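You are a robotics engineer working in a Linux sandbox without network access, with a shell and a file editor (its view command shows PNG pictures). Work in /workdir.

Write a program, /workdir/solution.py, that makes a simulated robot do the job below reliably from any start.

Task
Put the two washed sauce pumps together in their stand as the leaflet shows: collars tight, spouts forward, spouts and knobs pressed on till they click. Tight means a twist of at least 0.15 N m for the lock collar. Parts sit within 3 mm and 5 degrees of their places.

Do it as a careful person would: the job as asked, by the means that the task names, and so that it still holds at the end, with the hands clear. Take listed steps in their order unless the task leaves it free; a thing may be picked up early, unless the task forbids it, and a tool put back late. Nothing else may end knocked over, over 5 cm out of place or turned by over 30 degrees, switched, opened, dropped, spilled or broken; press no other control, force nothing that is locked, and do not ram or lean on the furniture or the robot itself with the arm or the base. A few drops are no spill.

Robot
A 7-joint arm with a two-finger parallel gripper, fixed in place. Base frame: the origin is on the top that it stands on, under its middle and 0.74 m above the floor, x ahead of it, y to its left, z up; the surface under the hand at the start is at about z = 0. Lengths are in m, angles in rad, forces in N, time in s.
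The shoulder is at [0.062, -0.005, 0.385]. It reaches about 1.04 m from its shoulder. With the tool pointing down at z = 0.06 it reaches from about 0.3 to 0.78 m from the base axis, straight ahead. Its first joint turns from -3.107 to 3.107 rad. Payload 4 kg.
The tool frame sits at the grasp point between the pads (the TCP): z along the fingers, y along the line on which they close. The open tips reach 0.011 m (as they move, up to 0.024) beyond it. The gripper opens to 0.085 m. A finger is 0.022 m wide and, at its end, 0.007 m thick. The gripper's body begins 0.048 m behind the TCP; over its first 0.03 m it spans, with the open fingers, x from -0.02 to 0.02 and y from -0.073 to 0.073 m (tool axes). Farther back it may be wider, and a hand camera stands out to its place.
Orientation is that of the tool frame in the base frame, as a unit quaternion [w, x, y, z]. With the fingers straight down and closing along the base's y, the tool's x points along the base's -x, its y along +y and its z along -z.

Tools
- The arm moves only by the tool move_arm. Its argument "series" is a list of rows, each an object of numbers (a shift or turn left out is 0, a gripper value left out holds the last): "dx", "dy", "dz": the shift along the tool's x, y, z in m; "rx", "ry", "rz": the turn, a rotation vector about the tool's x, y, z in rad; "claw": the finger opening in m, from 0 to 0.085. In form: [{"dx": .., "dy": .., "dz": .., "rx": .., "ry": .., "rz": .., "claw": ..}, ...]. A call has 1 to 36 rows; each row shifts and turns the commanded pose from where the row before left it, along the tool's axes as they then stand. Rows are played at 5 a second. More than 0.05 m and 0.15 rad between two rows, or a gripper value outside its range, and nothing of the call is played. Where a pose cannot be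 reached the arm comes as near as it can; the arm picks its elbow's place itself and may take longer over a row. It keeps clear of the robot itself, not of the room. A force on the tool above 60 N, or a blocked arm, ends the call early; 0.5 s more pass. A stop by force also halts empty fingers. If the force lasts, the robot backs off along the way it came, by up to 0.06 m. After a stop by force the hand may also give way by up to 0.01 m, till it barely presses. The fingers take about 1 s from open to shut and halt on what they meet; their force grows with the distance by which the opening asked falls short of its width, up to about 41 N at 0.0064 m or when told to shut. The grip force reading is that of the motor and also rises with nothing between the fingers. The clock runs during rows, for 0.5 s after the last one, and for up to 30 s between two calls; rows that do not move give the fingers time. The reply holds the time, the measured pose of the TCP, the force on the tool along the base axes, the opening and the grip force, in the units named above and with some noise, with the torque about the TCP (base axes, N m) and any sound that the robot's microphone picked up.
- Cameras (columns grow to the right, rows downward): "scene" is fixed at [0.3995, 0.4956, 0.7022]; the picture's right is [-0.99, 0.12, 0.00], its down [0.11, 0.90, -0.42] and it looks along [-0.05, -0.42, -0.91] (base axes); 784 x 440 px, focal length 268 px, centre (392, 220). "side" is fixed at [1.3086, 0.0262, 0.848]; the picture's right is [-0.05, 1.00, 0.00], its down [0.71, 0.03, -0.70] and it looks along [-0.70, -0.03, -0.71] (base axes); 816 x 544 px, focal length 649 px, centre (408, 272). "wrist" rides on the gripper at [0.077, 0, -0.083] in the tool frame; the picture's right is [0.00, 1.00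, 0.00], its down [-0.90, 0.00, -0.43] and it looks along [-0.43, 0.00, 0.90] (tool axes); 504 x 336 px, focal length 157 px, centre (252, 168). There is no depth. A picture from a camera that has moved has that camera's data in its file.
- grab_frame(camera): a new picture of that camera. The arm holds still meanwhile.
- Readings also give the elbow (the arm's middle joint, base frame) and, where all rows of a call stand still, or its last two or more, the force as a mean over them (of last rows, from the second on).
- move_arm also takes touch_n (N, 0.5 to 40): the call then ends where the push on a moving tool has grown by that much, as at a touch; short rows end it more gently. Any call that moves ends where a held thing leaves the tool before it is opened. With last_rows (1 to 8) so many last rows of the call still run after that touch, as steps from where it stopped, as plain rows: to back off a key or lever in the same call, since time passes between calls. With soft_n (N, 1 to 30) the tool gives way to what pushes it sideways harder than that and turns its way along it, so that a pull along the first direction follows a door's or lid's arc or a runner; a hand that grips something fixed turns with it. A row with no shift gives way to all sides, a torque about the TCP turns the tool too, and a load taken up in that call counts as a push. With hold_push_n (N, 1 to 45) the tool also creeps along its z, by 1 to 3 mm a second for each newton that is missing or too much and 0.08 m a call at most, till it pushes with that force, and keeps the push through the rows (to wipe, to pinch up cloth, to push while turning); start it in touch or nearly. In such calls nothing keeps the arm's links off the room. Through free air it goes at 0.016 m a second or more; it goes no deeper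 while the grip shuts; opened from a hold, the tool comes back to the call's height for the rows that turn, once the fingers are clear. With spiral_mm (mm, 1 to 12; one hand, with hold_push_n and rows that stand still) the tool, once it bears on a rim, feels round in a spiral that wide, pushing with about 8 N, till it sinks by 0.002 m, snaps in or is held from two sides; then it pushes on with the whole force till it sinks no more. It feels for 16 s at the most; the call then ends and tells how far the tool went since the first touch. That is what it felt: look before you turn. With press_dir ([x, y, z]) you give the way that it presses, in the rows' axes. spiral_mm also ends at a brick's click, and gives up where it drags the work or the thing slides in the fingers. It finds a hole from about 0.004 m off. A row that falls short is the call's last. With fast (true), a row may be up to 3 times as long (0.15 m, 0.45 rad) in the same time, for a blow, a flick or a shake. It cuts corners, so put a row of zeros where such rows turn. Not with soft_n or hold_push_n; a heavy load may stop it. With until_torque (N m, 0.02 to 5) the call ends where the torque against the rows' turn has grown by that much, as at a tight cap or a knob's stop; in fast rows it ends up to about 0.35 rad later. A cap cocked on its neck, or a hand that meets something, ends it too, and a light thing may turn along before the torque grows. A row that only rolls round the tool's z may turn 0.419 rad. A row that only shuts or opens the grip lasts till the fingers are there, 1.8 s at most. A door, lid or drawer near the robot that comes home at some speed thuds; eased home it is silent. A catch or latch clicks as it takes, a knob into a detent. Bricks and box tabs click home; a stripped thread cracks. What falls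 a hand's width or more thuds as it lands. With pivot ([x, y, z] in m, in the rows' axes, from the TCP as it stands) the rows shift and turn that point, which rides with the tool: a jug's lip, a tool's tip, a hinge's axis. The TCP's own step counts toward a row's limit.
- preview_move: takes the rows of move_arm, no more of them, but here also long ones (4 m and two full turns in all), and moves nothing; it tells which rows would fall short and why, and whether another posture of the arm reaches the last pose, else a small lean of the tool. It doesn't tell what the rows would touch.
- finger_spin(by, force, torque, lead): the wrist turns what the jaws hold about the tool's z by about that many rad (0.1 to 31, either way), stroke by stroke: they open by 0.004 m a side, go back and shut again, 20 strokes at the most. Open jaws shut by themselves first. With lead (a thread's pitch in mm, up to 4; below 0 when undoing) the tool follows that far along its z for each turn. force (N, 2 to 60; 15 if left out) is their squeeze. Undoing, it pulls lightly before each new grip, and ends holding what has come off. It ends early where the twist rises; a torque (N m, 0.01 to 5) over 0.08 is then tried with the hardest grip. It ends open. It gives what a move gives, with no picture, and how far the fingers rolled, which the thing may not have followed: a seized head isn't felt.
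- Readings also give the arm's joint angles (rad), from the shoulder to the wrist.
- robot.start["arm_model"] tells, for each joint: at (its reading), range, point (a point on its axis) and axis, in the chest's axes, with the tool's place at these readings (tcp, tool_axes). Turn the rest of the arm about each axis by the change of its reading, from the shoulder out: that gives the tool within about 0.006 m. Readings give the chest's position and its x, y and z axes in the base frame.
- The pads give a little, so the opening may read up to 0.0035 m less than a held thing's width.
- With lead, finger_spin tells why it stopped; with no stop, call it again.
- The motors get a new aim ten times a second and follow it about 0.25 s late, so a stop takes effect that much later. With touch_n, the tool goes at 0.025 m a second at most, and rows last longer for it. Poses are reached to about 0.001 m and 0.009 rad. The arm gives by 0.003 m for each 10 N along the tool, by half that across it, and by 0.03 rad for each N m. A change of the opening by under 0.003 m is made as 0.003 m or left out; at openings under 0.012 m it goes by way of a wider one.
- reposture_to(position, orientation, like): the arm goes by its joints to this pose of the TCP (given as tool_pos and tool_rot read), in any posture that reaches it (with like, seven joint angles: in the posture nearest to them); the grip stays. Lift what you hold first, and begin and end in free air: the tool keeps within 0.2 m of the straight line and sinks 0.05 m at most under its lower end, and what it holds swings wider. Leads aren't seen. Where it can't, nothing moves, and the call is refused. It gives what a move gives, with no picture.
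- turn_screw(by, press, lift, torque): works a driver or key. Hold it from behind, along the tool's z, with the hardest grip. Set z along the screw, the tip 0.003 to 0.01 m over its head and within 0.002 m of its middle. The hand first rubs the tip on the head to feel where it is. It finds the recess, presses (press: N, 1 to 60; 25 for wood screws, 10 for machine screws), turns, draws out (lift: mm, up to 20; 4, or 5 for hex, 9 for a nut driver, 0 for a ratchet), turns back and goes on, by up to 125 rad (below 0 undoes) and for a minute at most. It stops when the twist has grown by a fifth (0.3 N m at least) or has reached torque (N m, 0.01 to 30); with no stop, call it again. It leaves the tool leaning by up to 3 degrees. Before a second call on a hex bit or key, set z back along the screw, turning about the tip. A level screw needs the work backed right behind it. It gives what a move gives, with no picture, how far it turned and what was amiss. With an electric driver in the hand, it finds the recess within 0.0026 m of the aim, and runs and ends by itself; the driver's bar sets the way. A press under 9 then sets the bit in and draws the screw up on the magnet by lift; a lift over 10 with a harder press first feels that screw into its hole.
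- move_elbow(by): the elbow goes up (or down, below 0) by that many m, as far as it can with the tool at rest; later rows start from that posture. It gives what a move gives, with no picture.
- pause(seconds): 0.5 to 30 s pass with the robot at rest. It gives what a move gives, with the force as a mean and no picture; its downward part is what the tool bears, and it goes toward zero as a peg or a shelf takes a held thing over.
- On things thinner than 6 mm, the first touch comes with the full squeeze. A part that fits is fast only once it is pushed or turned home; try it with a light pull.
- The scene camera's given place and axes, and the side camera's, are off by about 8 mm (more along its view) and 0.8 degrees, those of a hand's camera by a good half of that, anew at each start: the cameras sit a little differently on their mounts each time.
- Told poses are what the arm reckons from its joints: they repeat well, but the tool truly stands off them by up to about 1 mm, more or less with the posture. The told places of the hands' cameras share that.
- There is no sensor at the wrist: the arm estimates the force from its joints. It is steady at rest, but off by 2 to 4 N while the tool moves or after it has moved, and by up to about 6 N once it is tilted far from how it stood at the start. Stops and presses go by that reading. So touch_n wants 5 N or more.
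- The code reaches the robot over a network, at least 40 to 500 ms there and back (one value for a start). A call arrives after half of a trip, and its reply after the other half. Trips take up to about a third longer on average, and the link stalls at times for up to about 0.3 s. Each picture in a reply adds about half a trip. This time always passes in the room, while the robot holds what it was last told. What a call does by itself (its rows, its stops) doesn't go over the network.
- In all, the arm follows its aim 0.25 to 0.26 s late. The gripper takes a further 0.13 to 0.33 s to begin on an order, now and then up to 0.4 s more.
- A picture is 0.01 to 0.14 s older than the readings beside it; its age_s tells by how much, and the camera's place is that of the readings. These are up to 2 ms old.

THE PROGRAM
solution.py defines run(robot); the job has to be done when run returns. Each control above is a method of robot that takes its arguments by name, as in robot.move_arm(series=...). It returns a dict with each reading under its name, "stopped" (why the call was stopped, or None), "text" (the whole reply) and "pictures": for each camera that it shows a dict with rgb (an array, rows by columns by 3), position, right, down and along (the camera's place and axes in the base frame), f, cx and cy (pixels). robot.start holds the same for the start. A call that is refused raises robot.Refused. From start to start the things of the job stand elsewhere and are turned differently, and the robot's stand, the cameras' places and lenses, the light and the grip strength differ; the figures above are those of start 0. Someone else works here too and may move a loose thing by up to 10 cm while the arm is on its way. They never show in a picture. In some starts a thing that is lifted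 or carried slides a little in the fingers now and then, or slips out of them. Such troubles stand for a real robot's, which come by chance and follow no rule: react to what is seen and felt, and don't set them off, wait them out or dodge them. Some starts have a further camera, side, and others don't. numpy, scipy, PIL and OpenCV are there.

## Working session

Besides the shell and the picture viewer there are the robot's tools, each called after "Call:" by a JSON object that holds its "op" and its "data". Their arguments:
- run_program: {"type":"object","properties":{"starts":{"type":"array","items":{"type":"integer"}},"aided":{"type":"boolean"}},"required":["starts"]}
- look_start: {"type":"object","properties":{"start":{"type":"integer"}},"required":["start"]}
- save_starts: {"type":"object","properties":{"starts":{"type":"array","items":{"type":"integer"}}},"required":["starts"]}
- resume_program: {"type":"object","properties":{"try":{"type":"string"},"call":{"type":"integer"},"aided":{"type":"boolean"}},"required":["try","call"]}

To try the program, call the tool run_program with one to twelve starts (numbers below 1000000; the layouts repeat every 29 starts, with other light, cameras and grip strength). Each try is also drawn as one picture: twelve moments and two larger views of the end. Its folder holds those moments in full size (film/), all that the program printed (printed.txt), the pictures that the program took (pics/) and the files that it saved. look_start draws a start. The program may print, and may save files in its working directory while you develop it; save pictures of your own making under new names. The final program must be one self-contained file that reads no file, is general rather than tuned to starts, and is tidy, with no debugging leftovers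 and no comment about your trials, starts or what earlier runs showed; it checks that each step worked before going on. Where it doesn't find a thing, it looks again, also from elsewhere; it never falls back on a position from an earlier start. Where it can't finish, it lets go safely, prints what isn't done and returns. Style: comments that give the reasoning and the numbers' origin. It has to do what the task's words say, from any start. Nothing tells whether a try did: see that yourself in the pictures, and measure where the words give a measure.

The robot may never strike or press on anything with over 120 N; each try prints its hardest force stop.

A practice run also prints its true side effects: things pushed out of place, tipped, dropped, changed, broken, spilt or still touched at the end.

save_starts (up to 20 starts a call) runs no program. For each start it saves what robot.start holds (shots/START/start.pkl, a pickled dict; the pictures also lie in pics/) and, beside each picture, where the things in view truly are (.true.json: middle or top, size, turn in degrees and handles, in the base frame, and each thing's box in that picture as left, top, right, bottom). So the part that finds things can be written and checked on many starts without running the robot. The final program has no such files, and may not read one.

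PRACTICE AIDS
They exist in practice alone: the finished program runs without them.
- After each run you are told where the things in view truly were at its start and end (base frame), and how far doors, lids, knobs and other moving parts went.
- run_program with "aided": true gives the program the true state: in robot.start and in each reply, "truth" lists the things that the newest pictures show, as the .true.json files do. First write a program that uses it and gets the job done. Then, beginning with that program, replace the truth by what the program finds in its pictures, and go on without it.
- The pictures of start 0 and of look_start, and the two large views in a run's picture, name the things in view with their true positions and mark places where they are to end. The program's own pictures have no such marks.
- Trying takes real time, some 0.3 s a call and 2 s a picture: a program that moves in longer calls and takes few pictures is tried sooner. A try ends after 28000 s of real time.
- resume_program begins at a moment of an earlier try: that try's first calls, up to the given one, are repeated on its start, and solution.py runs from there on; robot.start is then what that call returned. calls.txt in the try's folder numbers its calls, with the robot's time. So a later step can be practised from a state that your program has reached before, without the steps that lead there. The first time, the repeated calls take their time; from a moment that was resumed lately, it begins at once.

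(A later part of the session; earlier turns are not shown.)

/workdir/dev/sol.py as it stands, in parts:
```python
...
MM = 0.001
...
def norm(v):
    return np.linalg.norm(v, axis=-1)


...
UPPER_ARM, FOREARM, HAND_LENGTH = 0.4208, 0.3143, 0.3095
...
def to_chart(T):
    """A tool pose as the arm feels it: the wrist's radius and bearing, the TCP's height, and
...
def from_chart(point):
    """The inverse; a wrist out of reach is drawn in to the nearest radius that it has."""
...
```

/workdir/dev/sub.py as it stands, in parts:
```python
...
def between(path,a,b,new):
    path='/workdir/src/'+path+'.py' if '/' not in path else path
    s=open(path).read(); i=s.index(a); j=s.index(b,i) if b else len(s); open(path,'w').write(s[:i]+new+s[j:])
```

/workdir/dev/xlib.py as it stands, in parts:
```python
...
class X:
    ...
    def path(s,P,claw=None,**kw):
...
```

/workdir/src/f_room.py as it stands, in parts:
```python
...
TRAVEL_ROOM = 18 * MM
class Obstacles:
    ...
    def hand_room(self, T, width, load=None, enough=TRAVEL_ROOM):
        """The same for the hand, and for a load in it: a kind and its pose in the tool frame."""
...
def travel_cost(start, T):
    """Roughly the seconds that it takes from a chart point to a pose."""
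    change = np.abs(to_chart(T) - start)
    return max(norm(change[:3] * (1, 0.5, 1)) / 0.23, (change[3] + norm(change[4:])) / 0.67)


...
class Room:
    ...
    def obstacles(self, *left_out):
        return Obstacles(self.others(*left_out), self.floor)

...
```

View /workdir/runs/024_start4/film.png

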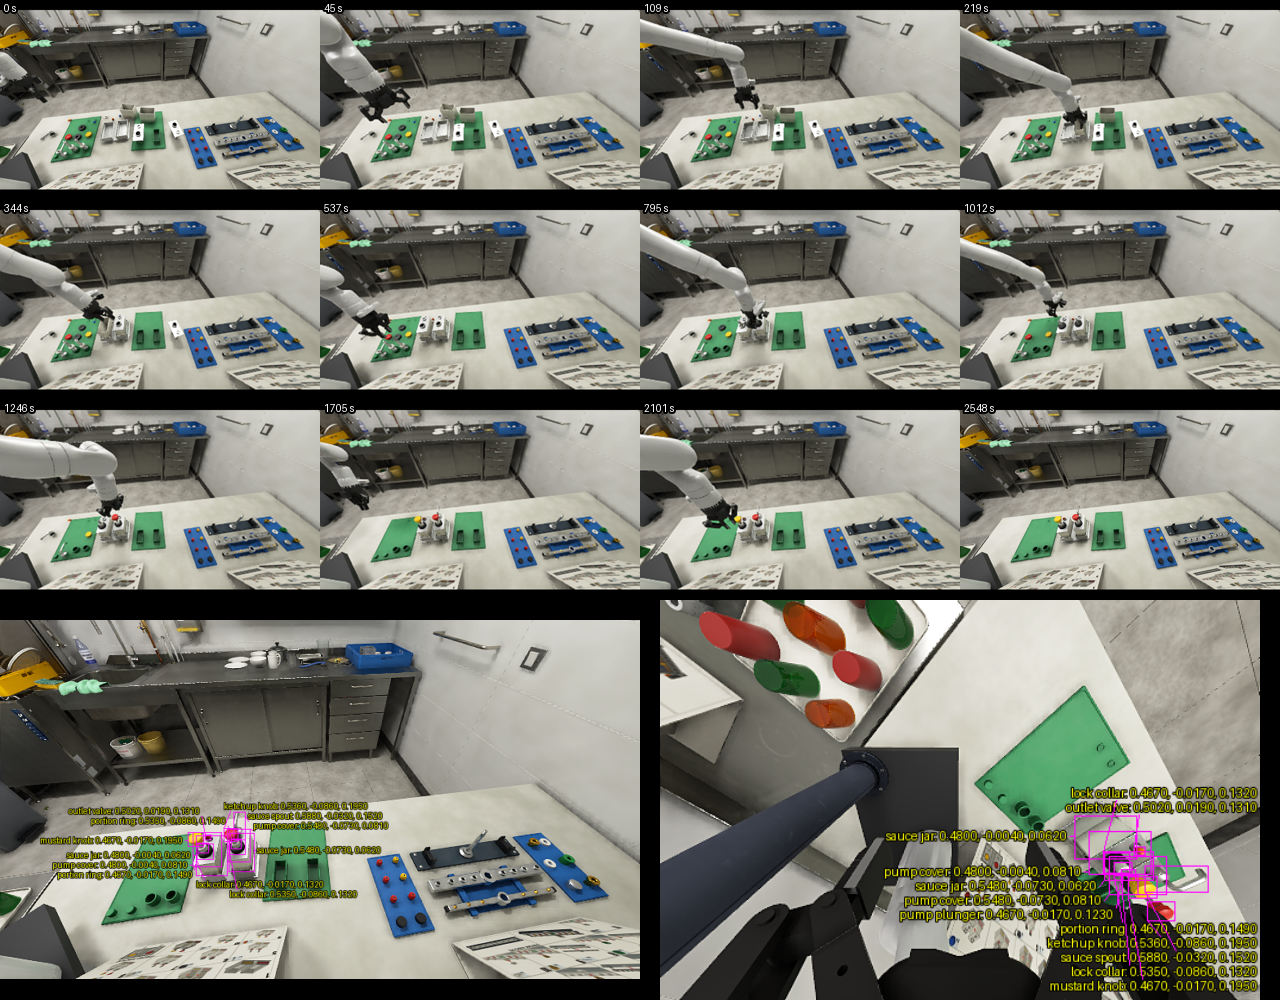

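```bash
cd /workdir && for d in runs/019* runs/02*; do echo "== $d"; [ -f $d/moves.txt ] && grep -B2 "left the tool" $d/moves.txt | cut -c1-150; [ -f $d/log.txt ] && grep -E "RECOVER|^ *[0-9]+ +[0-9]+ p[0-9]+ end" $d/log.txt | cut -c1-120 | head -12;  [ -f $d/log.txt ] && grep inhand $d/log.txt | awk '{ if (match($0,/ d \[[^]]*\]/)) { s=substr($0,RSTART+4,RLENGTH-5); n=split(s,a," "); if (a[1]^2+a[3]^2>6) print "  slide", $1, $5, s } }'; done; cat src/h_survey.py
```

```text
== runs/019_start7
 223  337 p57 RECOVER the hand met something on its way in
 234  357 p60 RECOVER the hand met something on its way in
 245  376 p63 RECOVER the hand met something on its way in
 256  394 p66 RECOVER the hand met something on its way in
 267  413 p69 RECOVER the hand met something on its way in
 278  432 p72 RECOVER the hand met something on its way in
 289  451 p75 RECOVER the hand met something on its way in
 290  454 p75 end real 316
== runs/020_start7
 631 1078 p128 RECOVER the spout is no longer where it was
 703 1163 p152 RECOVER no spout was found
 775 1252 p176 RECOVER no spout was found
 847 1342 p200 RECOVER no spout was found
 919 1432 p224 RECOVER no spout was found
 991 1522 p248 RECOVER no spout was found
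1063 1611 p272 RECOVER no spout was found
1064 1617 p272 end real 1415
== runs/021_start3
143 198.2 move_arm 1  [709.9 -489.0 46.0] F [1.0, -0.9, -0.3] w55.2   
144 199.8 move_arm 1  [710.4 -488.8 47.0] F [2.0, 0.7, 0.5] w32.0   
145 201.4 move_arm 5  [710.5 -488.7 90.9] F [0.0, -0.5, -1.8] w0.0  stopped in row 5: the held thing left the tool; the commanded pose is  
--
520 823.8 move_arm 1  [367.0 266.9 41.7] F [1.7, 0.0, 0.3] w35.2   
521 825.4 move_arm 5  [367.7 266.8 86.1] F [1.6, 0.6, -0.4] w35.2   
522 826.4 move_arm 12  [438.9 212.4 131.4] F [1.9, 0.4, 0.3] w0.0  stopped in row 3: the held thing left the tool; the commanded pose is  
 145  201 p36 RECOVER the part slipped out of the fingers
 522  826 p112 RECOVER the part slipped out of the fingers
 856 1259 p165 end real 1329
  slide 119 cover -2.3 -0.6 7.0
  slide 227 ball 2.7 -0.8 0.4
  slide 308 plunger 7.9 -0.7 4.1
  slide 310 plunger -5.9 -0.3 -0.4
  slide 423 collar 2.6 -0.5 1.0
== runs/021_start4
 541 1059 p107 RECOVER the ring does not sit right
 625 1178 p118 RECOVER the red knob is not seen in its place
 685 1262 p138 RECOVER no red knob was found
 745 1349 p158 RECOVER no red knob was found
 805 1437 p178 RECOVER no red knob was found
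 865 1523 p198 RECOVER no red knob was found
 925 1609 p218 RECOVER no red knob was found
 985 1696 p238 RECOVER no red knob was found
 986 1701 p238 end real 1488
  slide 203 ball -4.9 -0.9 5.4
  slide 315 collar -2.4 -1.2 1.2
  slide 373 collar -5.0 -1.6 2.4
  slide 568 red -7.0 -1.1 4.0
== runs/022_start4
== runs/023_start4
== runs/024_start4
898 1677.3 move_arm 1  [240.6 319.4 29.2] F [-3.9, 1.6, -0.9] w29.3 e0.46   
899 1679.3 move_arm 5  [240.4 319.0 74.6] F [-3.8, -0.8, -2.4] w29.3 e0.49   
900 1681.7 move_arm 33  [280.6 301.0 251.4] F [-4.6, 0.9, -0.5] w0.0 e0.62 thud stopped in row 8: the held thing left the tool; the commanded pose is 
 200  336 p43 RECOVER the cover does not sit right
 900 1682 p156 RECOVER the part slipped out of the fingers
 997 1820 p180 RECOVER no spout was found
1093 1966 p204 RECOVER no spout was found
1189 2110 p228 RECOVER no spout was found
1285 2255 p252 RECOVER no spout was found
1381 2399 p276 RECOVER no spout was found
1477 2541 p300 RECOVER no spout was found
1478 2548 p300 end real 1826
  slide 122 jar -0.0 0.0 6.2


# ---------------------------------------------------------------------------
# The survey: one look over the whole bench.
# ---------------------------------------------------------------------------

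# The patch of the table that the job takes up, in the stand's frame.
BENCH = (-0.33, -0.56), (0.27, 0.58)


def locate_bench(room):
    """The stand's frame, roughly: from the first pictures, or else by looking round."""
    arm = room.arm
    views = [View(picture, told_pose(picture), np.zeros(6), *((arm.T, arm.width) if name == 'wrist' else ()))
             for name, picture in arm.robot.start['pictures'].items()]
    arm.follow([shifted(arm.T, EZ * max(0.34 - arm.T[2, 3], 0.01))], 0.085)
    for bearing in (0, 45, -45, 90, -90, None):
        frame, share = find_bench(views)
        if share > 0.3:
            return frame
        if bearing is not None:
            views.append(room.look_at(rot(bearing * DEG * EZ) @ EX * 0.5, 0.45))
    raise Trouble('the two green mats were not found')


def look_over(room, frame, distance):
    """Two rows of pictures, a fifth of a metre apart, so that each spot shows in several."""
    ys = np.linspace(-0.42, 0.42, 5) * (-1 if apply(inv(frame), room.arm.T[:3, 3])[1] > 0 else 1)
    stops = [(0.08, y, EX) for y in ys] + [(-0.13, y, EY * np.sign(y + 0.01)) for y in ys[::-1]]
    views = []
    for x, y, lean in stops:
        with contextlib.suppress(Trouble):
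            views.append(room.look_at(apply(frame, (x, y, 0)), distance, frame[:3, :3] @ (EZ + 0.35 * lean)))
    return views


def missing_parts(room):
    return {kind: count - len(room.of(kind)) for kind, count in KIT.items() if len(room.of(kind)) < count}


def search_bench(room, frame, views, fallen=False):
    """Add the parts that are still missing, where these pictures show them."""
    sweep = Sweep(views, frame, *BENCH, 3 * MM)
    room.things += find_parts(sweep, room.others(), missing_parts(room), fallen)


def read_labels(stand, views):
    """Turn the stand's frame to face the way that its labels do; gives the y of the bay with the
    red label. The labels are 80 by 20 mm, halfway up the bays' front walls."""
    def share(colour, x, y):
        P = apply(stand.T, [(x * 63.5 * MM, (y * BAY_PITCH / 2 + along) * MM, z * MM)
                            for along in range(-24, 25, 4) for z in range(18, 35, 4)])
        shown = [(view, P[view.shows(P, [stand])]) for view in views]
        return max([view.at(view.mask(colour), view.project(Q)[None]).mean() for view, Q in shown
                    if len(Q) > 20], default=0)

    readings = {(x, y): share('red', x, y) + max(share('yellow', x, -y), share('orange', x, -y))
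                for x in (1, -1) for y in (1, -1)}
    x, y = max(readings, key=readings.get)
    if readings[x, y] < 0.25:
        return None
    stand.T = stand.T @ turn(EZ, np.pi * (x < 0))
    return x * y * BAY_PITCH / 2 * MM


def survey(room):
    """Find everything; gives the stand and the y of its ketchup bay."""
    frame = locate_bench(room)
    views = look_over(room, frame, 0.39)
    find_pads(views)
    fixtures = find_fixtures(views, frame, room.arm.mount)
    if min(support(thing, views, fixtures)[0] for thing in fixtures) < 0.33:
        views += look_over(room, fixtures[0].T, 0.45)
        fixtures = find_fixtures(views, frame, room.arm.mount)
    stand = fixtures[0]
    room.things += fixtures + find_neighbours(views, stand)
    search_bench(room, stand.T, views)
    # A part that wasn't found may be in the way; a jar or a plunger is up to 0.15 m high.
    room.floor = 0.15 * bool(missing_parts(room))
    # Near pictures with the hand turned all round lay bare how the camera is mounted.
    start = room.arm.chart()
    rolls = np.array([60, 140, 220, 300])[::1 if start[3] < np.pi else -1] * DEG
    bearing = to_chart(pose(stand.middle, DOWN))[1]
    near = []
    for roll in rolls:
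        side = rot((bearing + roll) * EZ) @ -EX
        near.append(room.look_at(stand.middle, 0.19, EZ + 0.4 * side, target=stand, side=side))
    near.append(room.look_at(stand.middle, 0.22, stand.T[:3, :3] @ (EZ + EX), target=stand))
    level = fixtures[:3] + [t for t in room.things if t.kind in (COLLAR, RING) and tilt_of(t.T) < DEG]
    for thing in level:
        thing.views = views + near
    calibrate(room.arm.mount, level, room.things, COARSE + (1.5, 1.5))
    ketchup = read_labels(stand, near)
    if ketchup is None:
        near.append(room.look_at(stand.middle, 0.22, stand.T[:3, :3] @ (EZ - EX), target=stand))
        ketchup = read_labels(stand, near + views)
    if ketchup is None:
        raise Trouble("the stand's labels could not be read")
    if missing_parts(room):
        search_bench(room, stand.T, look_over(room, stand.T, 0.28))
    room.floor = 0.0
    return stand, ketchup
```

```bash
cd /workdir && cat src/c_models.py
```

```text
# ---------------------------------------------------------------------------
# The things of the job. All sizes are in mm and were measured in close pictures.
# A part's frame has z up and x forward as it is mounted, and its foot at z = 0.
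# ---------------------------------------------------------------------------

UPRIGHT, ON_SIDE, UPSIDE_DOWN = (0, 0, -1), (1, 0, 0), (0, 0, 1)
# Heights over the table: of a mat, and of the plate of a cover that sits on its jar.
MAT_TOP, PLATE_TOP = 8 * MM, 119.7 * MM


class Kind(Shape):
    """A shape with what is needed to find and to hold it.

    turns: how many turns about z look alike (0 for a round thing).
    rests: the directions, in its frame, that may point down when it lies loose.
    falls: further such directions, that come about only by a fall.
    twins: half turns (about these axes) after which it has much the same outline.
    holds: where the pads may sit, as (from, to, width, closing way or None, cost):
           a line between two faces, or the axis of a round section.
    """

    def __init__(self, name, step, turns=1, rests=(UPRIGHT,), falls=(), twins=(), colour=None):
        super().__init__(step)
        self.name, self.turns, self.twins, self.colour = name, turns, twins, colour
        self.rests, self.falls = [unit(d) for d in rests], [unit(d) for d in falls]
        self.holds = []

    def hold(self, a, b, width, closing=None, cost=0.0):
        self.holds.append((np.array(a) * MM, np.array(b) * MM, width * MM, closing, cost))

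    def finish(self, step=4):
        self.points = self.cloud(step)
        self.middle = (self.points.min(0) + self.points.max(0)) / 2
        self.radius = norm(self.points - self.middle).max()
        return self


def make_jar():
    k = Kind('jar', 4, 2, falls=(ON_SIDE, (0, 1, 0), UPSIDE_DOWN))
    k.frame(-53.7, 53.7, -28.7, 28.7, 108, shade=-1, corner=4)
    k.frame(-51, 51, -26, 26, 108, shade=1, corner=3)
    k.frame(-54, 54, -29, 29, 0, corner=4)
    k.box(-54, 54, -29, 29, 0, 3)
    for s in (-1, 1):
        k.box(*sorted((51 * s, 54 * s)), -29, 29, 0, 108)
        k.box(-54, 54, *sorted((26 * s, 29 * s)), 0, 108)
        for y in (-29, 29):
            k.line((54 * s, y, 4), (54 * s, y, 104))
        k.hold((38 * s, 0, 84), (38 * s, 0, 108), 58, EY, 1.5)
        k.hold((52.5 * s, 0, 84), (52.5 * s, 0, 108), 3, EX, 3.0)
        k.hold((0, 27.5 * s, 84), (0, 27.5 * s, 108), 3, EY, 3.0)
    k.hold((0, 0, 84), (0, 0, 108), 58, EY)
    return k.finish()


def make_cover():
    # Toppled, it rests on an edge of its plate and on the foot of its cylinder or riser.
    k = Kind('cover', 4, 1, (UPRIGHT, (0, 1, -0.16), (0, -1, -0.16)),
             ((-1, 0, -0.25), (1, 0, -0.2), (0.16, 0, 1)), (EZ,))
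    k.frame(-55.7, 55.7, -30.7, 30.7, 93.7)
    k.frame(-55.7, 55.7, -30.7, 30.7, 90.6)
    k.box(-55.7, 55.7, -30.7, 30.7, 90.6, 93.7)
    k.frame(-50, 50, -25, 25, 81)
    k.box(-50, 50, -25, 25, 81, 90.6)
    k.drum(-17, 16.5, 0, 81, (True, False))
    k.drum(32, 5.75, 2, 81, (False, False))
    k.box(0, 32, -5.5, 5.5, 2, 12)
    k.step = 2.5
    k.drum(-17, 16.2, 93.7, 110.2)
    k.circle((-17, 0, 110.2), 13.3)
    k.drum(32, 10.7, 93.7, 102.7)
    k.circle((32, 0, 102.7), 8)
    # The plate's edges fix its heading in the fingers; the round neck does not.
    k.hold((-16, 0, 92), (6, 0, 92), 62, EY)
    k.hold((-17, 0, 94), (-17, 0, 110), 32.8, None, 1.5)
    k.hold((-17, 0, 50), (-17, 0, 76), 33, None, 3.0)
    return k.finish()


def make_ball():
    k = Kind('ball', 2, 0, colour='blue')
    k.sphere((0, 0, 8.5), 8.5)
    # Three drums stand for the sphere, and keep within its outline.
    for r, h in ((8, 2.8), (6, 6), (3, 8)):
        k.rod((0, 0, 8.5 - h), (0, 0, 8.5 + h), r)
    k.hold((0, 0, 7), (0, 0, 10), 17)
    return k.finish(3)


def make_plunger():
    k = Kind('plunger', 2.5, 0, falls=(ON_SIDE,))
    k.drum(0, 12.25, 0, 5)
    k.rod((0, 0, 5), (0, 0, 57), 10)
    k.drum(0, 12.25, 57, 69)
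    k.drum(0, 5.9, 69, 129, (False, True))
    k.drum(0, 3.75, 129, 137, (False, True))
    k.hold((0, 0, 104), (0, 0, 129), 12)
    k.hold((0, 0, 72), (0, 0, 94), 12, None, 1.0)
    return k.finish()


def make_collar():
    k = Kind('collar', 2.5, 0, falls=(ON_SIDE, UPSIDE_DOWN), twins=(EY,), colour='black')
    k.drum(0, 21.5, 0, 18)
    k.circle((0, 0, 18), 7.7)
    k.circle((0, 0, 0), 17.5)
    k.hold((0, 0, 2), (0, 0, 18), 43)
    k.hold((-20, 0, 9), (20, 0, 9), 18, EZ, 2.0)
    return k.finish()


def make_ring():
    k = Kind('ring', 2, 0, (UPRIGHT, ON_SIDE))
    k.drum(0, 11.85, 0, 16)
    for z in (0, 16):
        k.circle((0, 0, z), 6.85, shade=1)
    k.hold((0, 0, 1), (0, 0, 16), 24)
    k.hold((-11, 0, 8), (11, 0, 8), 16, EZ, 2.0)
    return k.finish(3)


def make_knob(colour):
    k = Kind(colour + ' knob', 2.5, 0, falls=(UPSIDE_DOWN, (1, 0, -0.33)), colour=colour)
    k.drum(0, 14, 0, 12, (True, False))
    k.drum(0, 18, 12, 22)
    k.rod((0, 0, 22), (0, 0, 26), 13)
    k.hold((0, 0, 12), (0, 0, 23), 36)
    return k.finish()


def make_valve():
    k = Kind('valve', 1.5, 0, (UPRIGHT, ON_SIDE), twins=(EX,), colour='orange')
    k.drum(0, 6.95, 0, 16, (True, False))
    k.outline((0, 0, 16), (0, 0, 22), 6.95, 3.2)
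    k.circle((0, 0, 22), 3.2)
    k.rod((0, 0, 16), (0, 0, 22), 3.2)
    k.hold((0, 0, 5), (0, 0, 16), 13.9)
    k.hold((-3, 0, 11), (3, 0, 11), 22, EZ, 2.0)
    return k.finish(3)


def make_spout():
    # It can't stand; it lies on the cup's shoulder and on the tube.
    k = Kind('spout', 2, 1, ((0, 1, 0.29), (0, -1, 0.29)))
    k.drum(0, 15, 0, 26.6)
    k.circle((0, 0, 0), 11.5)
    k.outline((0, 0, 26.6), (0, 0, 33), 15, 6.4)
    k.rod((0, 0, 26.6), (0, 0, 30), 10)
    tube = [(0, 0, 33), (0, 0, 48), (3.2, 0, 54.5), (10.3, 0, 57.6), (46, 0, 55.8), (54, 0, 51.6),
            (57.8, 0, 41)]
    for a, b in zip(tube, tube[1:]):
        k.outline(a, b, 5.4)
        k.rod(a, b, 5.4)
    # Flat pads on the tube's bend fix its heading; on the cup they do not.
    k.hold((2, 0, 36), (2, 0, 60), 10.8, EY)
    k.hold((0, 0, 3), (0, 0, 26), 30, None, 3.0)
    k.hold((0, 0, 34), (0, 0, 48), 10.8, EX, 4.0)
    for down in k.rests:
        k.hold((12, 0, 57.5), (32, 0, 56.5), 10.8, unit(np.cross(down, (20, 0, -1))), 4.0)
    return k.finish(3)


BAY_PITCH = 97.6


def make_stand():
    k = Kind('stand', 4, 2)
    k.box(-61, 61, -85, 85, 0, 8)
    for y in (-BAY_PITCH / 2, BAY_PITCH / 2):
        k.frame(-57.9, 57.9, y - 33.3, y + 33.3, 47.7, shade=1, corner=3)
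        k.frame(-62.2, 62.2, y - 36.7, y + 36.7, 47.7, shade=-1, corner=3)
        for s in (-1, 1):
            k.box(*sorted((58 * s, 62 * s)), y - 36.5, y + 36.5, 8, 47.7)
            k.box(-62, 62, *sorted((y + 33.5 * s, y + 36.5 * s)), 8, 47.7)
    return k.finish(5)


PLUNGER_HOLDERS = ((-105.5, -83), (-105.5, -23.5))
SPOUT_PEGS = ((-123.6, 34.2), (-123.6, 88.4))
MAT_HALF = np.array([149, 109]) * MM


def make_mat(name):
    k = Kind(name, 5, 1, colour='green')
    k.frame(-149.5, 149.5, -109.5, 109.5, 7.5, shade=1, corner=6)
    k.box(-149.5, 149.5, -109.5, 109.5, 0, 7.5)
    if name == 'jar mat':
        for y in (-55.5, 55.5):
            k.box(-111, -28, y - 21, y + 21, 8, 41)
    else:
        for x, y in PLUNGER_HOLDERS:
            k.rod((x, y, 8), (x, y, 35), 17)
        for x, y in SPOUT_PEGS:
            k.rod((x, y, 8), (x, y, 21), 10.6)
        for y in (-77, -25):
            k.rod((116, y, 8), (116, y, 11), 7.5)
    return k.finish(6)


def make_blue_mat():
    """The nearest thing of the job next door: a mat with eight jets and caps standing on it."""
    k = Kind('blue mat', 5, 1, colour='blue')
    k.frame(-124, 124, -62, 62, 6, shade=1, corner=3)
    k.box(-124, 124, -62, 62, 0, 6)
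    for x, y in itertools.product((-93, -31, 31, 93), (-31, 31)):
        k.rod((x, y, 6), (x, y, 35), 14 if x == -93 else 11)
    return k.finish(6)


def make_surroundings():
    """What the hand keeps out of at both ends of the bench, in the stand's frame: the rest of
    the job next door with its leaflet, and the trolley with its tumblers."""
    k = Kind('surroundings', 6)
    k.box(-320, -40, -900, -630, 0, 120)
    k.box(-520, -320, -900, -620, 0, 280)
    k.box(-500, 60, 620, 900, 0, 200)
    return k.finish(25)


def make_leaflet():
    """The board in its own plane: x goes down along it to its foot, z out of its print."""
    k = Kind('leaflet', 6)
    k.frame(-298, 0, -210, 210, 0)
    k.box(-298, 0, -210, 210, -4, 0)
    return k.finish(8)


def make_pedestal():
    """The robot's own foot, plate, column and camera post, in the base frame."""
    k = Kind('pedestal', 6)
    k.rod((0, 0, 0), (0, 0, 30), 150)
    k.box(-110, 122, -150, 232, 30, 92)
    k.rod((60, 0, 92), (60, 0, 440), 58)
    k.rod((-55, 190, 92), (-55, 190, 700), 45)
    return k.finish(12)


JAR, COVER, BALL, PLUNGER = make_jar(), make_cover(), make_ball(), make_plunger()
COLLAR, RING, VALVE, SPOUT = make_collar(), make_ring(), make_valve(), make_spout()
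RED_KNOB, YELLOW_KNOB = make_knob('red'), make_knob('yellow')
STAND, LEAFLET, PEDESTAL = make_stand(), make_leaflet(), make_pedestal()
JAR_MAT, PARTS_MAT = make_mat('jar mat'), make_mat('parts mat')
BLUE_MAT, SURROUNDINGS = make_blue_mat(), make_surroundings()
SEATS = {PLUNGER: PLUNGER_HOLDERS, SPOUT: SPOUT_PEGS}
# The parts of the set, those first that are the hardest to mistake.
KIT = {RED_KNOB: 1, YELLOW_KNOB: 1, BALL: 2, VALVE: 2, COVER: 2, JAR: 2, COLLAR: 2, PLUNGER: 2,
       SPOUT: 2, RING: 2}


def tip_reach(width):
    """How far the tips stand beyond the TCP: each finger swings on a link of 57.5 mm."""
    return np.sqrt((57.5 * MM) ** 2 - (width / 2 - 5.5 * MM) ** 2) - 33 * MM


def make_pads():
    """The edges of the wide open fingers' pads that the hand's camera sees, in the tool frame.
    A pad is a grey block with round corners, faced with 1.3 mm of black rubber."""
    k, tip = Kind('pads', 2), tip_reach(85 * MM) / MM
    for s in (-1, 1):
        face, block, back = 42.5 * s, 43.8 * s, 49.8 * s
        k.line((6, face, tip), (-6, face, tip), -s * EY)
        k.line((-11, face, tip - 6), (-11, face, tip - 35), -s * EY)
        k.line((10.1, block, tip - 2.1), (10.1, back - s, tip - 2.1), EZ)
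        k.line((11, block, tip - 5), (11, block, tip - 35), s * EY)
        k.line((11, back, tip - 14), (11, back, tip - 35), -s * EY)
        k.line((11, block + s, tip - 37.3), (11, back - s, tip - 37.3), EZ)
    k.middle = np.zeros(3)
    return k


PADS = make_pads()


@functools.lru_cache(maxsize=None)
def hand(width_mm):
    """The gripper and the wrist in the tool frame. All but the fingers has 3 mm to spare."""
    k, h, tip = Shape(), width_mm / 2, tip_reach(width_mm * MM) / MM
    for s in (-1, 1):
        k.box(-11, 11, *sorted((s * h, s * (h + 7))), tip - 38, tip)
        k.box(-11, 11, *sorted((s * (h + 6), s * (h + 13))), tip - 45, tip - 5)
        k.box(-16, 16, *sorted((s * (h + 10), s * (h + 25))), tip - 50, tip - 27)
        k.box(-20, 20, *sorted((s * (h + 4), s * (h + 39))), -70, tip - 36)
    wide = max(69, h + 37)
    k.box(-23, 23, -wide, wide, -98, -44)
    k.rod((0, 0, -92), (0, 0, -200), 47)
    k.rod((0, 0, -200), (0, 0, -360), 58)
    k.box(-61, -30, -25, 25, -122, -79)
    k.box(40, 81, -49, 49, -175, -129)
    # The camera's own housing comes last: it blocks, but it hides nothing from the camera.
    k.box(30, 101, -16, 16, -130, -79)
    k.corners = k.cloud(40)
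    k.seen = Shape()
    k.seen.boxes = k.boxes[:9]
    return k
```

```bash
cd /workdir
python3 - <<'EOF'
import sys; sys.path.insert(0,'/workdir/dev')
from sub import *
between('src/f_room.py','def chart_line(a, b):','def travel_cost(','''def chart_points(a, b):
    """From one chart point to another, both included, about half a row apart."""
    change = np.abs(b - a)
    length = norm(change[:3] * (1, max(a[0], b[0]) + 0.2, 1)) + HAND_LENGTH * norm(change[4:])
    return np.linspace(a, b, int(max(length / 0.025, (change[1] + change[3]) / 0.12)) + 2)


def chart_line(*corners):
    """Poses along straight lines between chart points, the first left out."""
    return [from_chart(p) for a, b in zip(corners, corners[1:]) for p in chart_points(a, b)[1:]]


def route(start, goal, obstacles, width, load=None):
    """A free way from a chart point to a pose, or None. A part is carried low over the bench and
    raised only where it has to be, since one that falls from high up can bounce off the bench."""
    end = to_chart(goal)

    def free(poses, needed=TRAVEL_ROOM - 2 * MM):
        return all(obstacles.hand_room(T, width, load) >= needed for T in poses)

    direct = chart_line(start, end)
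    if (load is None or end[2] < start[2]) and free(direct):
        return direct[:-1] + [goal]
    points = chart_points(start, np.r_[end[:2], start[2], end[3:]])
    for k in range(1, len(points)):
        while not free([from_chart(points[k])]):
            points[k:, 2] += 0.015
            if points[k, 2] > 0.56:
                return None
    # Each climb is a steep ramp that ends a step early, so that a cut corner does no harm.
    points[:, 2] = np.r_[points[1:, 2], max(points[-1, 2], end[2])]
    for k in range(len(points) - 2, 0, -1):
        points[k, 2] = max(points[k, 2], points[k + 1, 2] - 0.04)
    rise, over, sink = chart_line(start, points[0]), chart_line(*points), chart_line(points[-1], end)
    # Next to its two ends the way can't have more room than they have.
    first, last = (obstacles.hand_room(T, width, load) - 2 * MM for T in (from_chart(start), goal))
    if free(rise, min(first, 4 * MM)) and free(over, min(first, last, 10 * MM)) and free(sink, min(last, 4 * MM)):
        return rise + over + sink[:-1] + [goal]
    return None


''')
EOF
cat dev/sub.py; sed -n 45,95p src/f_room.py; grep -n "chart_line" src/*.py
```

```text
def sub(path,a,b,n=1):
    path='/workdir/src/'+path+'.py' if '/' not in path else path
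    s=open(path).read(); assert s.count(a)>=1,(path,a); open(path,'w').write(s.replace(a,b) if n==0 else s.replace(a,b,n))
def between(path,a,b,new):
    path='/workdir/src/'+path+'.py' if '/' not in path else path
    s=open(path).read(); i=s.index(a); j=s.index(b,i) if b else len(s); open(path,'w').write(s[:i]+new+s[j:])
            least = min(least, self.room(load[0], load[0].points, T @ load[1], enough))
        return least


def chart_points(a, b):
    """From one chart point to another, both included, about half a row apart."""
    change = np.abs(b - a)
    length = norm(change[:3] * (1, max(a[0], b[0]) + 0.2, 1)) + HAND_LENGTH * norm(change[4:])
    return np.linspace(a, b, int(max(length / 0.025, (change[1] + change[3]) / 0.12)) + 2)


def chart_line(*corners):
    """Poses along straight lines between chart points, the first left out."""
    return [from_chart(p) for a, b in zip(corners, corners[1:]) for p in chart_points(a, b)[1:]]


def route(start, goal, obstacles, width, load=None):
    """A free way from a chart point to a pose, or None. A part is carried low over the bench and
    raised only where it has to be, since one that falls from high up can bounce off the bench."""
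    end = to_chart(goal)

    def free(poses, needed=TRAVEL_ROOM - 2 * MM):
        return all(obstacles.hand_room(T, width, load) >= needed for T in poses)

    direct = chart_line(start, end)
    if (load is None or end[2] < start[2]) and free(direct):
        return direct[:-1] + [goal]
    points = chart_points(start, np.r_[end[:2], start[2], end[3:]])
    for k in range(1, len(points)):
        while not free([from_chart(points[k])]):
            points[k:, 2] += 0.015
            if points[k, 2] > 0.56:
                return None
    # Each climb is a steep ramp that ends a step early, so that a cut corner does no harm.
    points[:, 2] = np.r_[points[1:, 2], max(points[-1, 2], end[2])]
    for k in range(len(points) - 2, 0, -1):
        points[k, 2] = max(points[k, 2], points[k + 1, 2] - 0.04)
    rise, over, sink = chart_line(start, points[0]), chart_line(*points), chart_line(points[-1], end)
    # Next to its two ends the way can't have more room than they have.
    first, last = (obstacles.hand_room(T, width, load) - 2 * MM for T in (from_chart(start), goal))
    if free(rise, min(first, 4 * MM)) and free(over, min(first, last, 10 * MM)) and free(sink, min(last, 4 * MM)):
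        return rise + over + sink[:-1] + [goal]
    return None


def travel_cost(start, T):
    """Roughly the seconds that it takes from a chart point to a pose."""
    change = np.abs(to_chart(T) - start)
    return max(norm(change[:3] * (1, 0.5, 1)) / 0.23, (change[3] + norm(change[4:])) / 0.67)


src/f_room.py:56:def chart_line(*corners):
src/f_room.py:69:    direct = chart_line(start, end)
src/f_room.py:82:    rise, over, sink = chart_line(start, points[0]), chart_line(*points), chart_line(points[-1], end)
src/k_job.py:351:        room.arm.follow(chart_line(room.arm.chart(), np.r_[room.arm.chart()[:2], 0.36, room.arm.chart()[3:]]), 0.085)
```

```bash
cd /workdir && cat src/g_find.py
```

```text
# ---------------------------------------------------------------------------
# Finding things anywhere on the table.
# ---------------------------------------------------------------------------

class Sweep:
    """Pictures laid onto level planes over a patch of the table. What lies in such a plane
    falls onto the same cells from every point of view; the rest is smeared out."""

    def __init__(self, views, frame, low, high, cell):
        self.views, self.frame, self.low, self.cell = views, frame, np.array(low), cell
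        self.size = tuple(np.ceil((np.array(high) - low) / cell).astype(int))
        x, y = np.meshgrid(*(np.arange(n) * cell for n in self.size))
        self.x, self.y = (x + low[0]).astype(np.float32), (y + low[1]).astype(np.float32)
        self.layers = {}

    def _laid(self, z, source):
        """Each picture's source on the plane, with a weight that favours near, steep sight."""
        to_frame = np.array([[self.cell, 0, self.low[0]], [0, self.cell, self.low[1]],
                             [0, 0, z], [0, 0, 1]])
        for view in self.views:
            lens = np.array([[view.f, 0, view.centre[0]], [0, view.f, view.centre[1]], [0, 0, 1]])
            H = lens @ (inv(view.T) @ self.frame @ to_frame)[:3]
            eye = apply(inv(self.frame), view.T[:3, 3]).tolist()
            rise = eye[2] - z
            weight = rise ** 4 / ((self.x - eye[0]) ** 2 + (self.y - eye[1]) ** 2 + rise ** 2) ** 3
            ahead = cv2.warpPerspective(view.clear(), H, self.size, flags=cv2.WARP_INVERSE_MAP)
            depth = (inv(view.T) @ self.frame)[2].tolist()
            weight *= ahead * (depth[0] * self.x + depth[1] * self.y + depth[2] * z + depth[3] > 0)
            yield weight, cv2.warpPerspective(source(view), H, self.size, borderMode=cv2.BORDER_REPLICATE,
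                                              flags=cv2.WARP_INVERSE_MAP | cv2.INTER_LINEAR)

    def colour(self, name, z):
        total, weights = 0, 0.05
        for weight, mask in self._laid(z, lambda view: view.mask(name)):
            total, weights = total + weight * mask, weights + weight
        return total / weights

    def edges(self, level, heading):
        """Evidence of an edge in a plane (levels are 6 mm apart) along one of 12 headings."""
        if level not in self.layers:
            total, weights = 0, 0.3
            for weight, image in self._laid(level * 6 * MM, lambda view: view.image):
                gx, gy = (cv2.Sobel(image, -1, *order, ksize=1) for order in ((1, 0), (0, 1)))
                xx, yy, xy = (cv2.transform(v, np.ones((1, 3))) for v in (gx * gx, gy * gy, gx * gy))
                # Twice the gradient's angle, so that dark on light counts like light on dark.
                # It saturates at 25 grey levels, and clutter of all headings cancels out.
                scale = weight / (xx + yy + 25 ** 2)
                total, weights = total + np.dstack([(yy - xx) * scale, -2 * xy * scale]), weights + weight
            self.layers[level] = cv2.GaussianBlur(total / weights[..., None], (0, 0), 0.6)
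        if (level, heading) not in self.layers:
            twice = 2 * heading * np.pi / 12
            along = np.array([[np.cos(twice), np.sin(twice)]])
            self.layers[level, heading] = cv2.transform(self.layers[level], along)
        return self.layers[level, heading]

    def match(self, kind, T):
        """For each cell, how well the kind's edges fit with the pose T moved there."""
        eye = apply(inv(T), EZ * 5)
        P, tangent, _ = kind.edges(eye)
        shown = ~kind.hides(P, eye)
        P, tangent = apply(T, P[shown]), unit(tangent[shown]) @ T[:3, :3].T
        level = np.abs(tangent[:, 2]) < 0.7
        keys = np.c_[P[:, :2] / self.cell, P[:, 2] / (6 * MM),
                     np.arctan2(tangent[:, 1], tangent[:, 0]) * 12 / np.pi][level].round().astype(int)
        keys = keys[::max(1, len(keys) // 70)]
        total = np.zeros(self.size[::-1], np.float32)
        for x, y, z, heading in keys:
            there = np.s_[max(y, 0):min(y, 0) or None, max(x, 0):min(x, 0) or None]
            here = np.s_[max(-y, 0):min(-y, 0) or None, max(-x, 0):min(-x, 0) or None]
            total[here] += self.edges(max(z, 0), heading % 12)[there]
        return total / len(keys)

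    def place(self, row, column):
        return self.frame @ flat(self.x[row, column], self.y[row, column])

    def best(self, kind, T, headings, count=1, bonus=0.0):
        """Scores and poses of the best matches, with the pose T turned to any of these headings.
        bonus is added to each cell's score."""
        score, which = np.full(self.size[::-1], -9.0), np.zeros(self.size[::-1])
        for heading in headings:
            match = self.match(kind, flat(0, 0, 0, heading) @ T) + bonus
            which[match > score] = heading
            score = np.maximum(score, match)
        rows, columns = np.nonzero(score == cv2.dilate(score, np.ones((7, 7))))
        cells = sorted(zip(rows, columns), key=lambda cell: -score[cell])[:count]
        return [(score[cell], self.place(*cell) @ flat(0, 0, 0, which[cell]) @ T) for cell in cells]

    def covers(self, point):
        cell = (apply(inv(self.frame), point)[:2] - self.low) / self.cell
        return (cell > 0).all() and (cell < self.size).all()

    def only_near(self, x, y, radius):
        return np.where(np.hypot(self.x - x, self.y - y) < radius, 0, -5)


def resting(kind, down, ground=0.0):
    """The kind lying with that side down, its middle over the origin."""
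    R = between(down, -EZ) if down[2] < 0.99 else rot(np.pi * EX)
    middle = R @ kind.middle
    return pose((-middle[0], -middle[1], ground - (kind.points @ R[2]).min()), R)


# The mats' middles in the frame of the stand (x forward). They may lie some cm off these.
MAT_PLACES = {PARTS_MAT: (0.0, 0.245), JAR_MAT: (0.0, -0.235)}


def find_bench(views):
    """The stand's frame, roughly, from the two green mats at its sides; and the share of the
    less visible mat that shows."""
    sweep = Sweep(views, np.eye(4), (-0.6, -1.1), (1.2, 1.1), 0.01)
    green = (sweep.colour('green', MAT_TOP) > 0.2).astype(np.float32)
    x, y = np.meshgrid(*[np.arange(-45, 46) * 0.01] * 2)
    best = (-1, None, 0)
    for yaw in np.arange(0, 360, 5) * DEG:
        ahead, left = np.cos(yaw) * x + np.sin(yaw) * y, np.cos(yaw) * y - np.sin(yaw) * x
        shares = []
        for place in MAT_PLACES.values():
            mat = (np.abs(ahead - place[0]) < MAT_HALF[0]) & (np.abs(left - place[1]) < MAT_HALF[1])
            shares.append(cv2.filter2D(green, -1, (mat / mat.sum()).astype(np.float32),
                                       borderType=cv2.BORDER_CONSTANT))
        # The stand faces the table's front, and so away from the robot.
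        score = (shares[0] + shares[1]) * (np.cos(yaw) * sweep.x + np.sin(yaw) * sweep.y > 0)
        cell = np.unravel_index(score.argmax(), score.shape)
        if score[cell] > best[0]:
            best = (score[cell], sweep.place(*cell) @ flat(0, 0, 0, yaw), min(s[cell] for s in shares))
    return best[1:]


def find_fixtures(views, frame, mount):
    """The stand, the two mats and the leaflet. The camera's mount is fitted along with them."""
    sweep = Sweep(views, frame, (-0.5, -0.5), (0.25, 0.5), 4 * MM)
    headings = np.arange(-12, 12.1, 1.5) * DEG
    fixtures = [Thing(kind, sweep.best(kind, np.eye(4), headings, 1, sweep.only_near(*at, 0.09))[0][1], views)
                for kind, at in {STAND: (0, 0), **MAT_PLACES}.items()]
    calibrate(mount, fixtures, fixtures, (8, 6, 5, 4, 4, 3, 3, 2, 2, 2, 1.5, 1.5))
    # The leaflet stands behind the stand and leans back by 31 degrees. Its foot can be mistaken
    # for other lines, so each guess is checked by all four edges in the board's own plane.
    sweep = Sweep(views, fixtures[0].T, (-0.55, -0.45), (0, 0.45), 4 * MM)
    behind, leaning = sweep.only_near(-0.24, 0, 0.16), up(6 * MM) @ turn(EY, 59 * DEG)
    guesses = [guess for heading in headings for guess in sweep.best(LEAFLET, leaning, [heading], 3, behind)]
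    boards = []
    for _, T in sorted(guesses, key=lambda guess: -guess[0])[:30]:
        plane = Sweep(views, T, (-0.32, -0.36), (0.02, 0.36), 4 * MM)
        boards += plane.best(LEAFLET, np.eye(4), [0], 1, np.where(np.abs(plane.x) < 5 * MM, 0, -5))
    boards = [Thing(LEAFLET, T, views) for _, T in sorted(boards, key=lambda board: -board[0])[:6]]
    for board in boards:
        fit(board, views, fixtures, spread(20, 2, 1, 3), (6, 6) + COARSE)
    return fixtures + [max(boards, key=lambda board: support(board, views, fixtures)[0])]


def find_neighbours(views, stand):
    """What stands round the job and must not be touched."""
    sweep = Sweep(views, stand.T, (-0.45, -0.75), (0.1, -0.35), 4 * MM)
    blue = cv2.blur(sweep.colour('blue', MAT_TOP), (60, 30))
    mat = Thing(BLUE_MAT, sweep.best(BLUE_MAT, np.eye(4), np.arange(-9, 10, 1.5) * DEG, 1, 2 * blue)[0][1])
    fit(mat, views, [], spread(5, 0.1, 0.1, 2), COARSE)
    return [Thing(SURROUNDINGS, stand.T)] + [mat] * (paint(mat, views, [], 'blue') > 0.25)


def ground_under(P, things, margin=0.0):
    """The height of the table under points, or of a mat if they are that far within its edge."""
    height = np.zeros(np.shape(P)[:-1])
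    for mat in things:
        if mat.kind in MAT_PLACES:
            height[(np.abs(apply(inv(mat.T), P)[..., :2]) < MAT_HALF - margin).all(-1)] = MAT_TOP
    return height


def float_of(thing, others):
    """How far a thing is above the table and the mats; below 0 if it reaches into them."""
    P = apply(thing.T, thing.kind.points)
    return (P[:, 2] - ground_under(P, others, 2.5 * MM)).min()


def distance_between(a, b):
    return b.kind.distance(apply(inv(b.T) @ a.T, a.kind.points)).min()


def overlap(a, b):
    """How deep two things reach into each other; below 0 if they are apart."""
    apart = norm(a.middle - b.middle)
    if apart > a.kind.radius + b.kind.radius + 0.01:
        return -0.01
    # Two that lie in the same place have no face within the other.
    return max(-distance_between(a, b), -distance_between(b, a), min(a.kind.radius, b.kind.radius) * 0.7 - apart)


def belief(thing, views, others):
    """How well pictures bear out a thing, by its edges and by its colour. A thing that is
    there gets 0.45 to 0.85; a chance fit on other things seldom gets over 0.4."""
    edges, share = support(thing, views, others)
    edges *= min(2 * share, 1)
    if thing.kind.colour is None:
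        return edges
    return np.sqrt(edges * max(paint(thing, views, others, thing.kind.colour), 0))


BELIEVED = 0.41


def turned(kind, T, R):
    """A pose after a rotation, in the base's axes, about the kind's middle."""
    middle = apply(T, kind.middle)
    return pose(middle, R) @ pose(-middle) @ T


def nearest_rest(thing, rests):
    """Of these directions in a thing's frame, the one that points down most; in the base's axes."""
    return thing.T[:3, :3] @ max(rests, key=lambda rest: -thing.T[2, :3] @ rest)


def square_up(thing):
    """Give a round thing the spin in which its y axis is level. A ring has no top or bottom."""
    if thing.kind is BALL:
        thing.T = pose(thing.middle - BALL.middle)
    if thing.kind is RING and thing.T[2, 2] < 0:
        thing.T = turned(RING, thing.T, rot(np.pi * thing.T[:3, 0]))
    if thing.kind.turns == 0:
        thing.T = thing.T @ turn(EZ, np.arctan2(-thing.T[2, 1], -thing.T[2, 0]))


def refine(thing, views, others):
    """Fit a loose thing, and give the belief in it. A small one shows its height and lean only
    roughly; on level ground they are known from the way it rests, unless it clearly leans."""
    kind = thing.kind
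    square_up(thing)
    level = Thing(kind, turned(kind, thing.T, between(nearest_rest(thing, kind.rests + kind.falls), -EZ)))
    fit(thing, views, others, spread(6, 4, 8, 10), COARSE)
    rating, thing.level = belief(thing, views, others), False
    if kind.radius < 30 * MM:
        P = apply(level.T, kind.points)
        ground = ground_under([thing.middle], others)[0] if P[:, 2].min() < 0.05 else PLATE_TOP
        level.T[2, 3] += ground - P[:, 2].min()
        fit(level, views, others, spread(6, 0.1, 0.1, 10), COARSE)
        if float_of(level, others) > -1.5 * MM and belief(level, views, others) > rating - 0.05:
            thing.T, thing.level, rating = level.T, True, max(rating, belief(level, views, others))
    square_up(thing)
    return rating


def rate(kind, poses, views, others, rests):
    """Fit a thing from each of these poses, and from the twins of the best. Gives those that are
    upright or near one of the rests, with their ratings, the best first. A pose that only a fall brings
    about needs more proof."""
    def rated(T):
        thing = Thing(kind, T, views)
        rating = refine(thing, views, others)
        usual, unusual = (nearest_rest(thing, some)[2] for some in (kind.rests, rests))
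        return rating - 0.06 * (unusual < usual) - 0.05 * (kind.radius < 30 * MM and not thing.level), thing

    found = sorted(map(rated, poses), key=lambda sighting: -sighting[0])
    found += [rated(turned(kind, thing.T, rot(np.pi * thing.T[:3, :3] @ axis)))
              for _, thing in found[:4] for axis in kind.twins]
    found = [(rating, thing) for rating, thing in found if nearest_rest(thing, rests + [-EZ])[2] < -0.69]
    return sorted(found, key=lambda sighting: -sighting[0])


def guess(kind, sweep, others, bonus, ground, rests):
    """Poses in which the pictures may show a thing of that kind."""
    guesses = []
    for down in rests:
        T = resting(kind, down, ground)
        # Headings so close that the outline moves by 5 mm from one to the next.
        turns = kind.turns if abs(down[2]) > 0.99 else 1
        headings = np.arange(0, 2 * np.pi / turns, 5 * MM / kind.radius) if turns else [0]
        coloured = sweep.colour(kind.colour, apply(T, kind.middle)[2]) if kind.colour else 0
        found = sweep.best(kind, T, headings, 6, bonus + coloured)
        # The best two of each way to rest are always tried.
        guesses += [(score + (k < 2), T) for k, (score, T) in enumerate(found) if score > 0.1]
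    poses = [T for _, T in sorted(guesses, key=lambda guess: -guess[0])[:14]]
    # Thin, shiny parts that stand in their seats on the mat show little in a level plane.
    for mat in others:
        if mat.kind is PARTS_MAT and ground < 0.05:
            seats = [mat.T @ flat(x * MM, y * MM, MAT_TOP) for x, y in SEATS.get(kind, ())]
            poses += [T @ turn(EZ, yaw * DEG) for T in seats if sweep.covers(T[:3, 3])
                      for yaw in range(0, 360 * kind.turns or 1, 30)]
    return poses


def find_parts(sweep, known, wanted, fallen=False, ground=MAT_TOP / 2, hints=()):
    """Up to the wanted number of each kind, lying at about that height beside the known things.
    hints are further poses to try."""
    found = []
    # What lies on a blue mat belongs to another job.
    size = round(0.05 / sweep.cell)
    foreign = cv2.blur(sweep.colour('blue', MAT_TOP), (size, size)) > 0.25
    for kind, count in wanted.items():
        others = known + found
        taken = np.uint8(foreign & (kind not in (JAR, COVER)))
        for other in others:
            P = apply(inv(sweep.frame) @ other.T, other.kind.points)
            if other.kind not in (LEAFLET, PEDESTAL):
                P = P[np.abs(P[:, 2] - ground - 20 * MM) < 8 * MM]
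            if len(P) and other.kind not in (*MAT_PLACES, SURROUNDINGS, COVER if ground > 0.05 else None):
                hull = cv2.convexHull(np.int32((P[:, :2] - sweep.low) / sweep.cell))
                cv2.fillConvexPoly(taken, hull, 1)
        rests = kind.rests + kind.falls * fallen
        poses = guess(kind, sweep, others, -5.0 * taken, ground, rests)
        for rating, thing in rate(kind, poses + list(hints), sweep.views, others, rests):
            # A part that is still at a hinted pose may well be on a peg or a rod.
            stayed = any(norm(thing.middle - apply(T, kind.middle)) < 6 * MM for T in hints)
            solid = [t for t in known + found if t.kind not in MAT_PLACES]
            if count and rating > BELIEVED and (stayed or (
                    all(overlap(thing, t) < min(5 * MM, kind.radius / 5) for t in solid)
                    and -7 * MM < float_of(thing, others) < ground + 8 * MM)):
                found.append(thing)
                count -= 1
    return found
```

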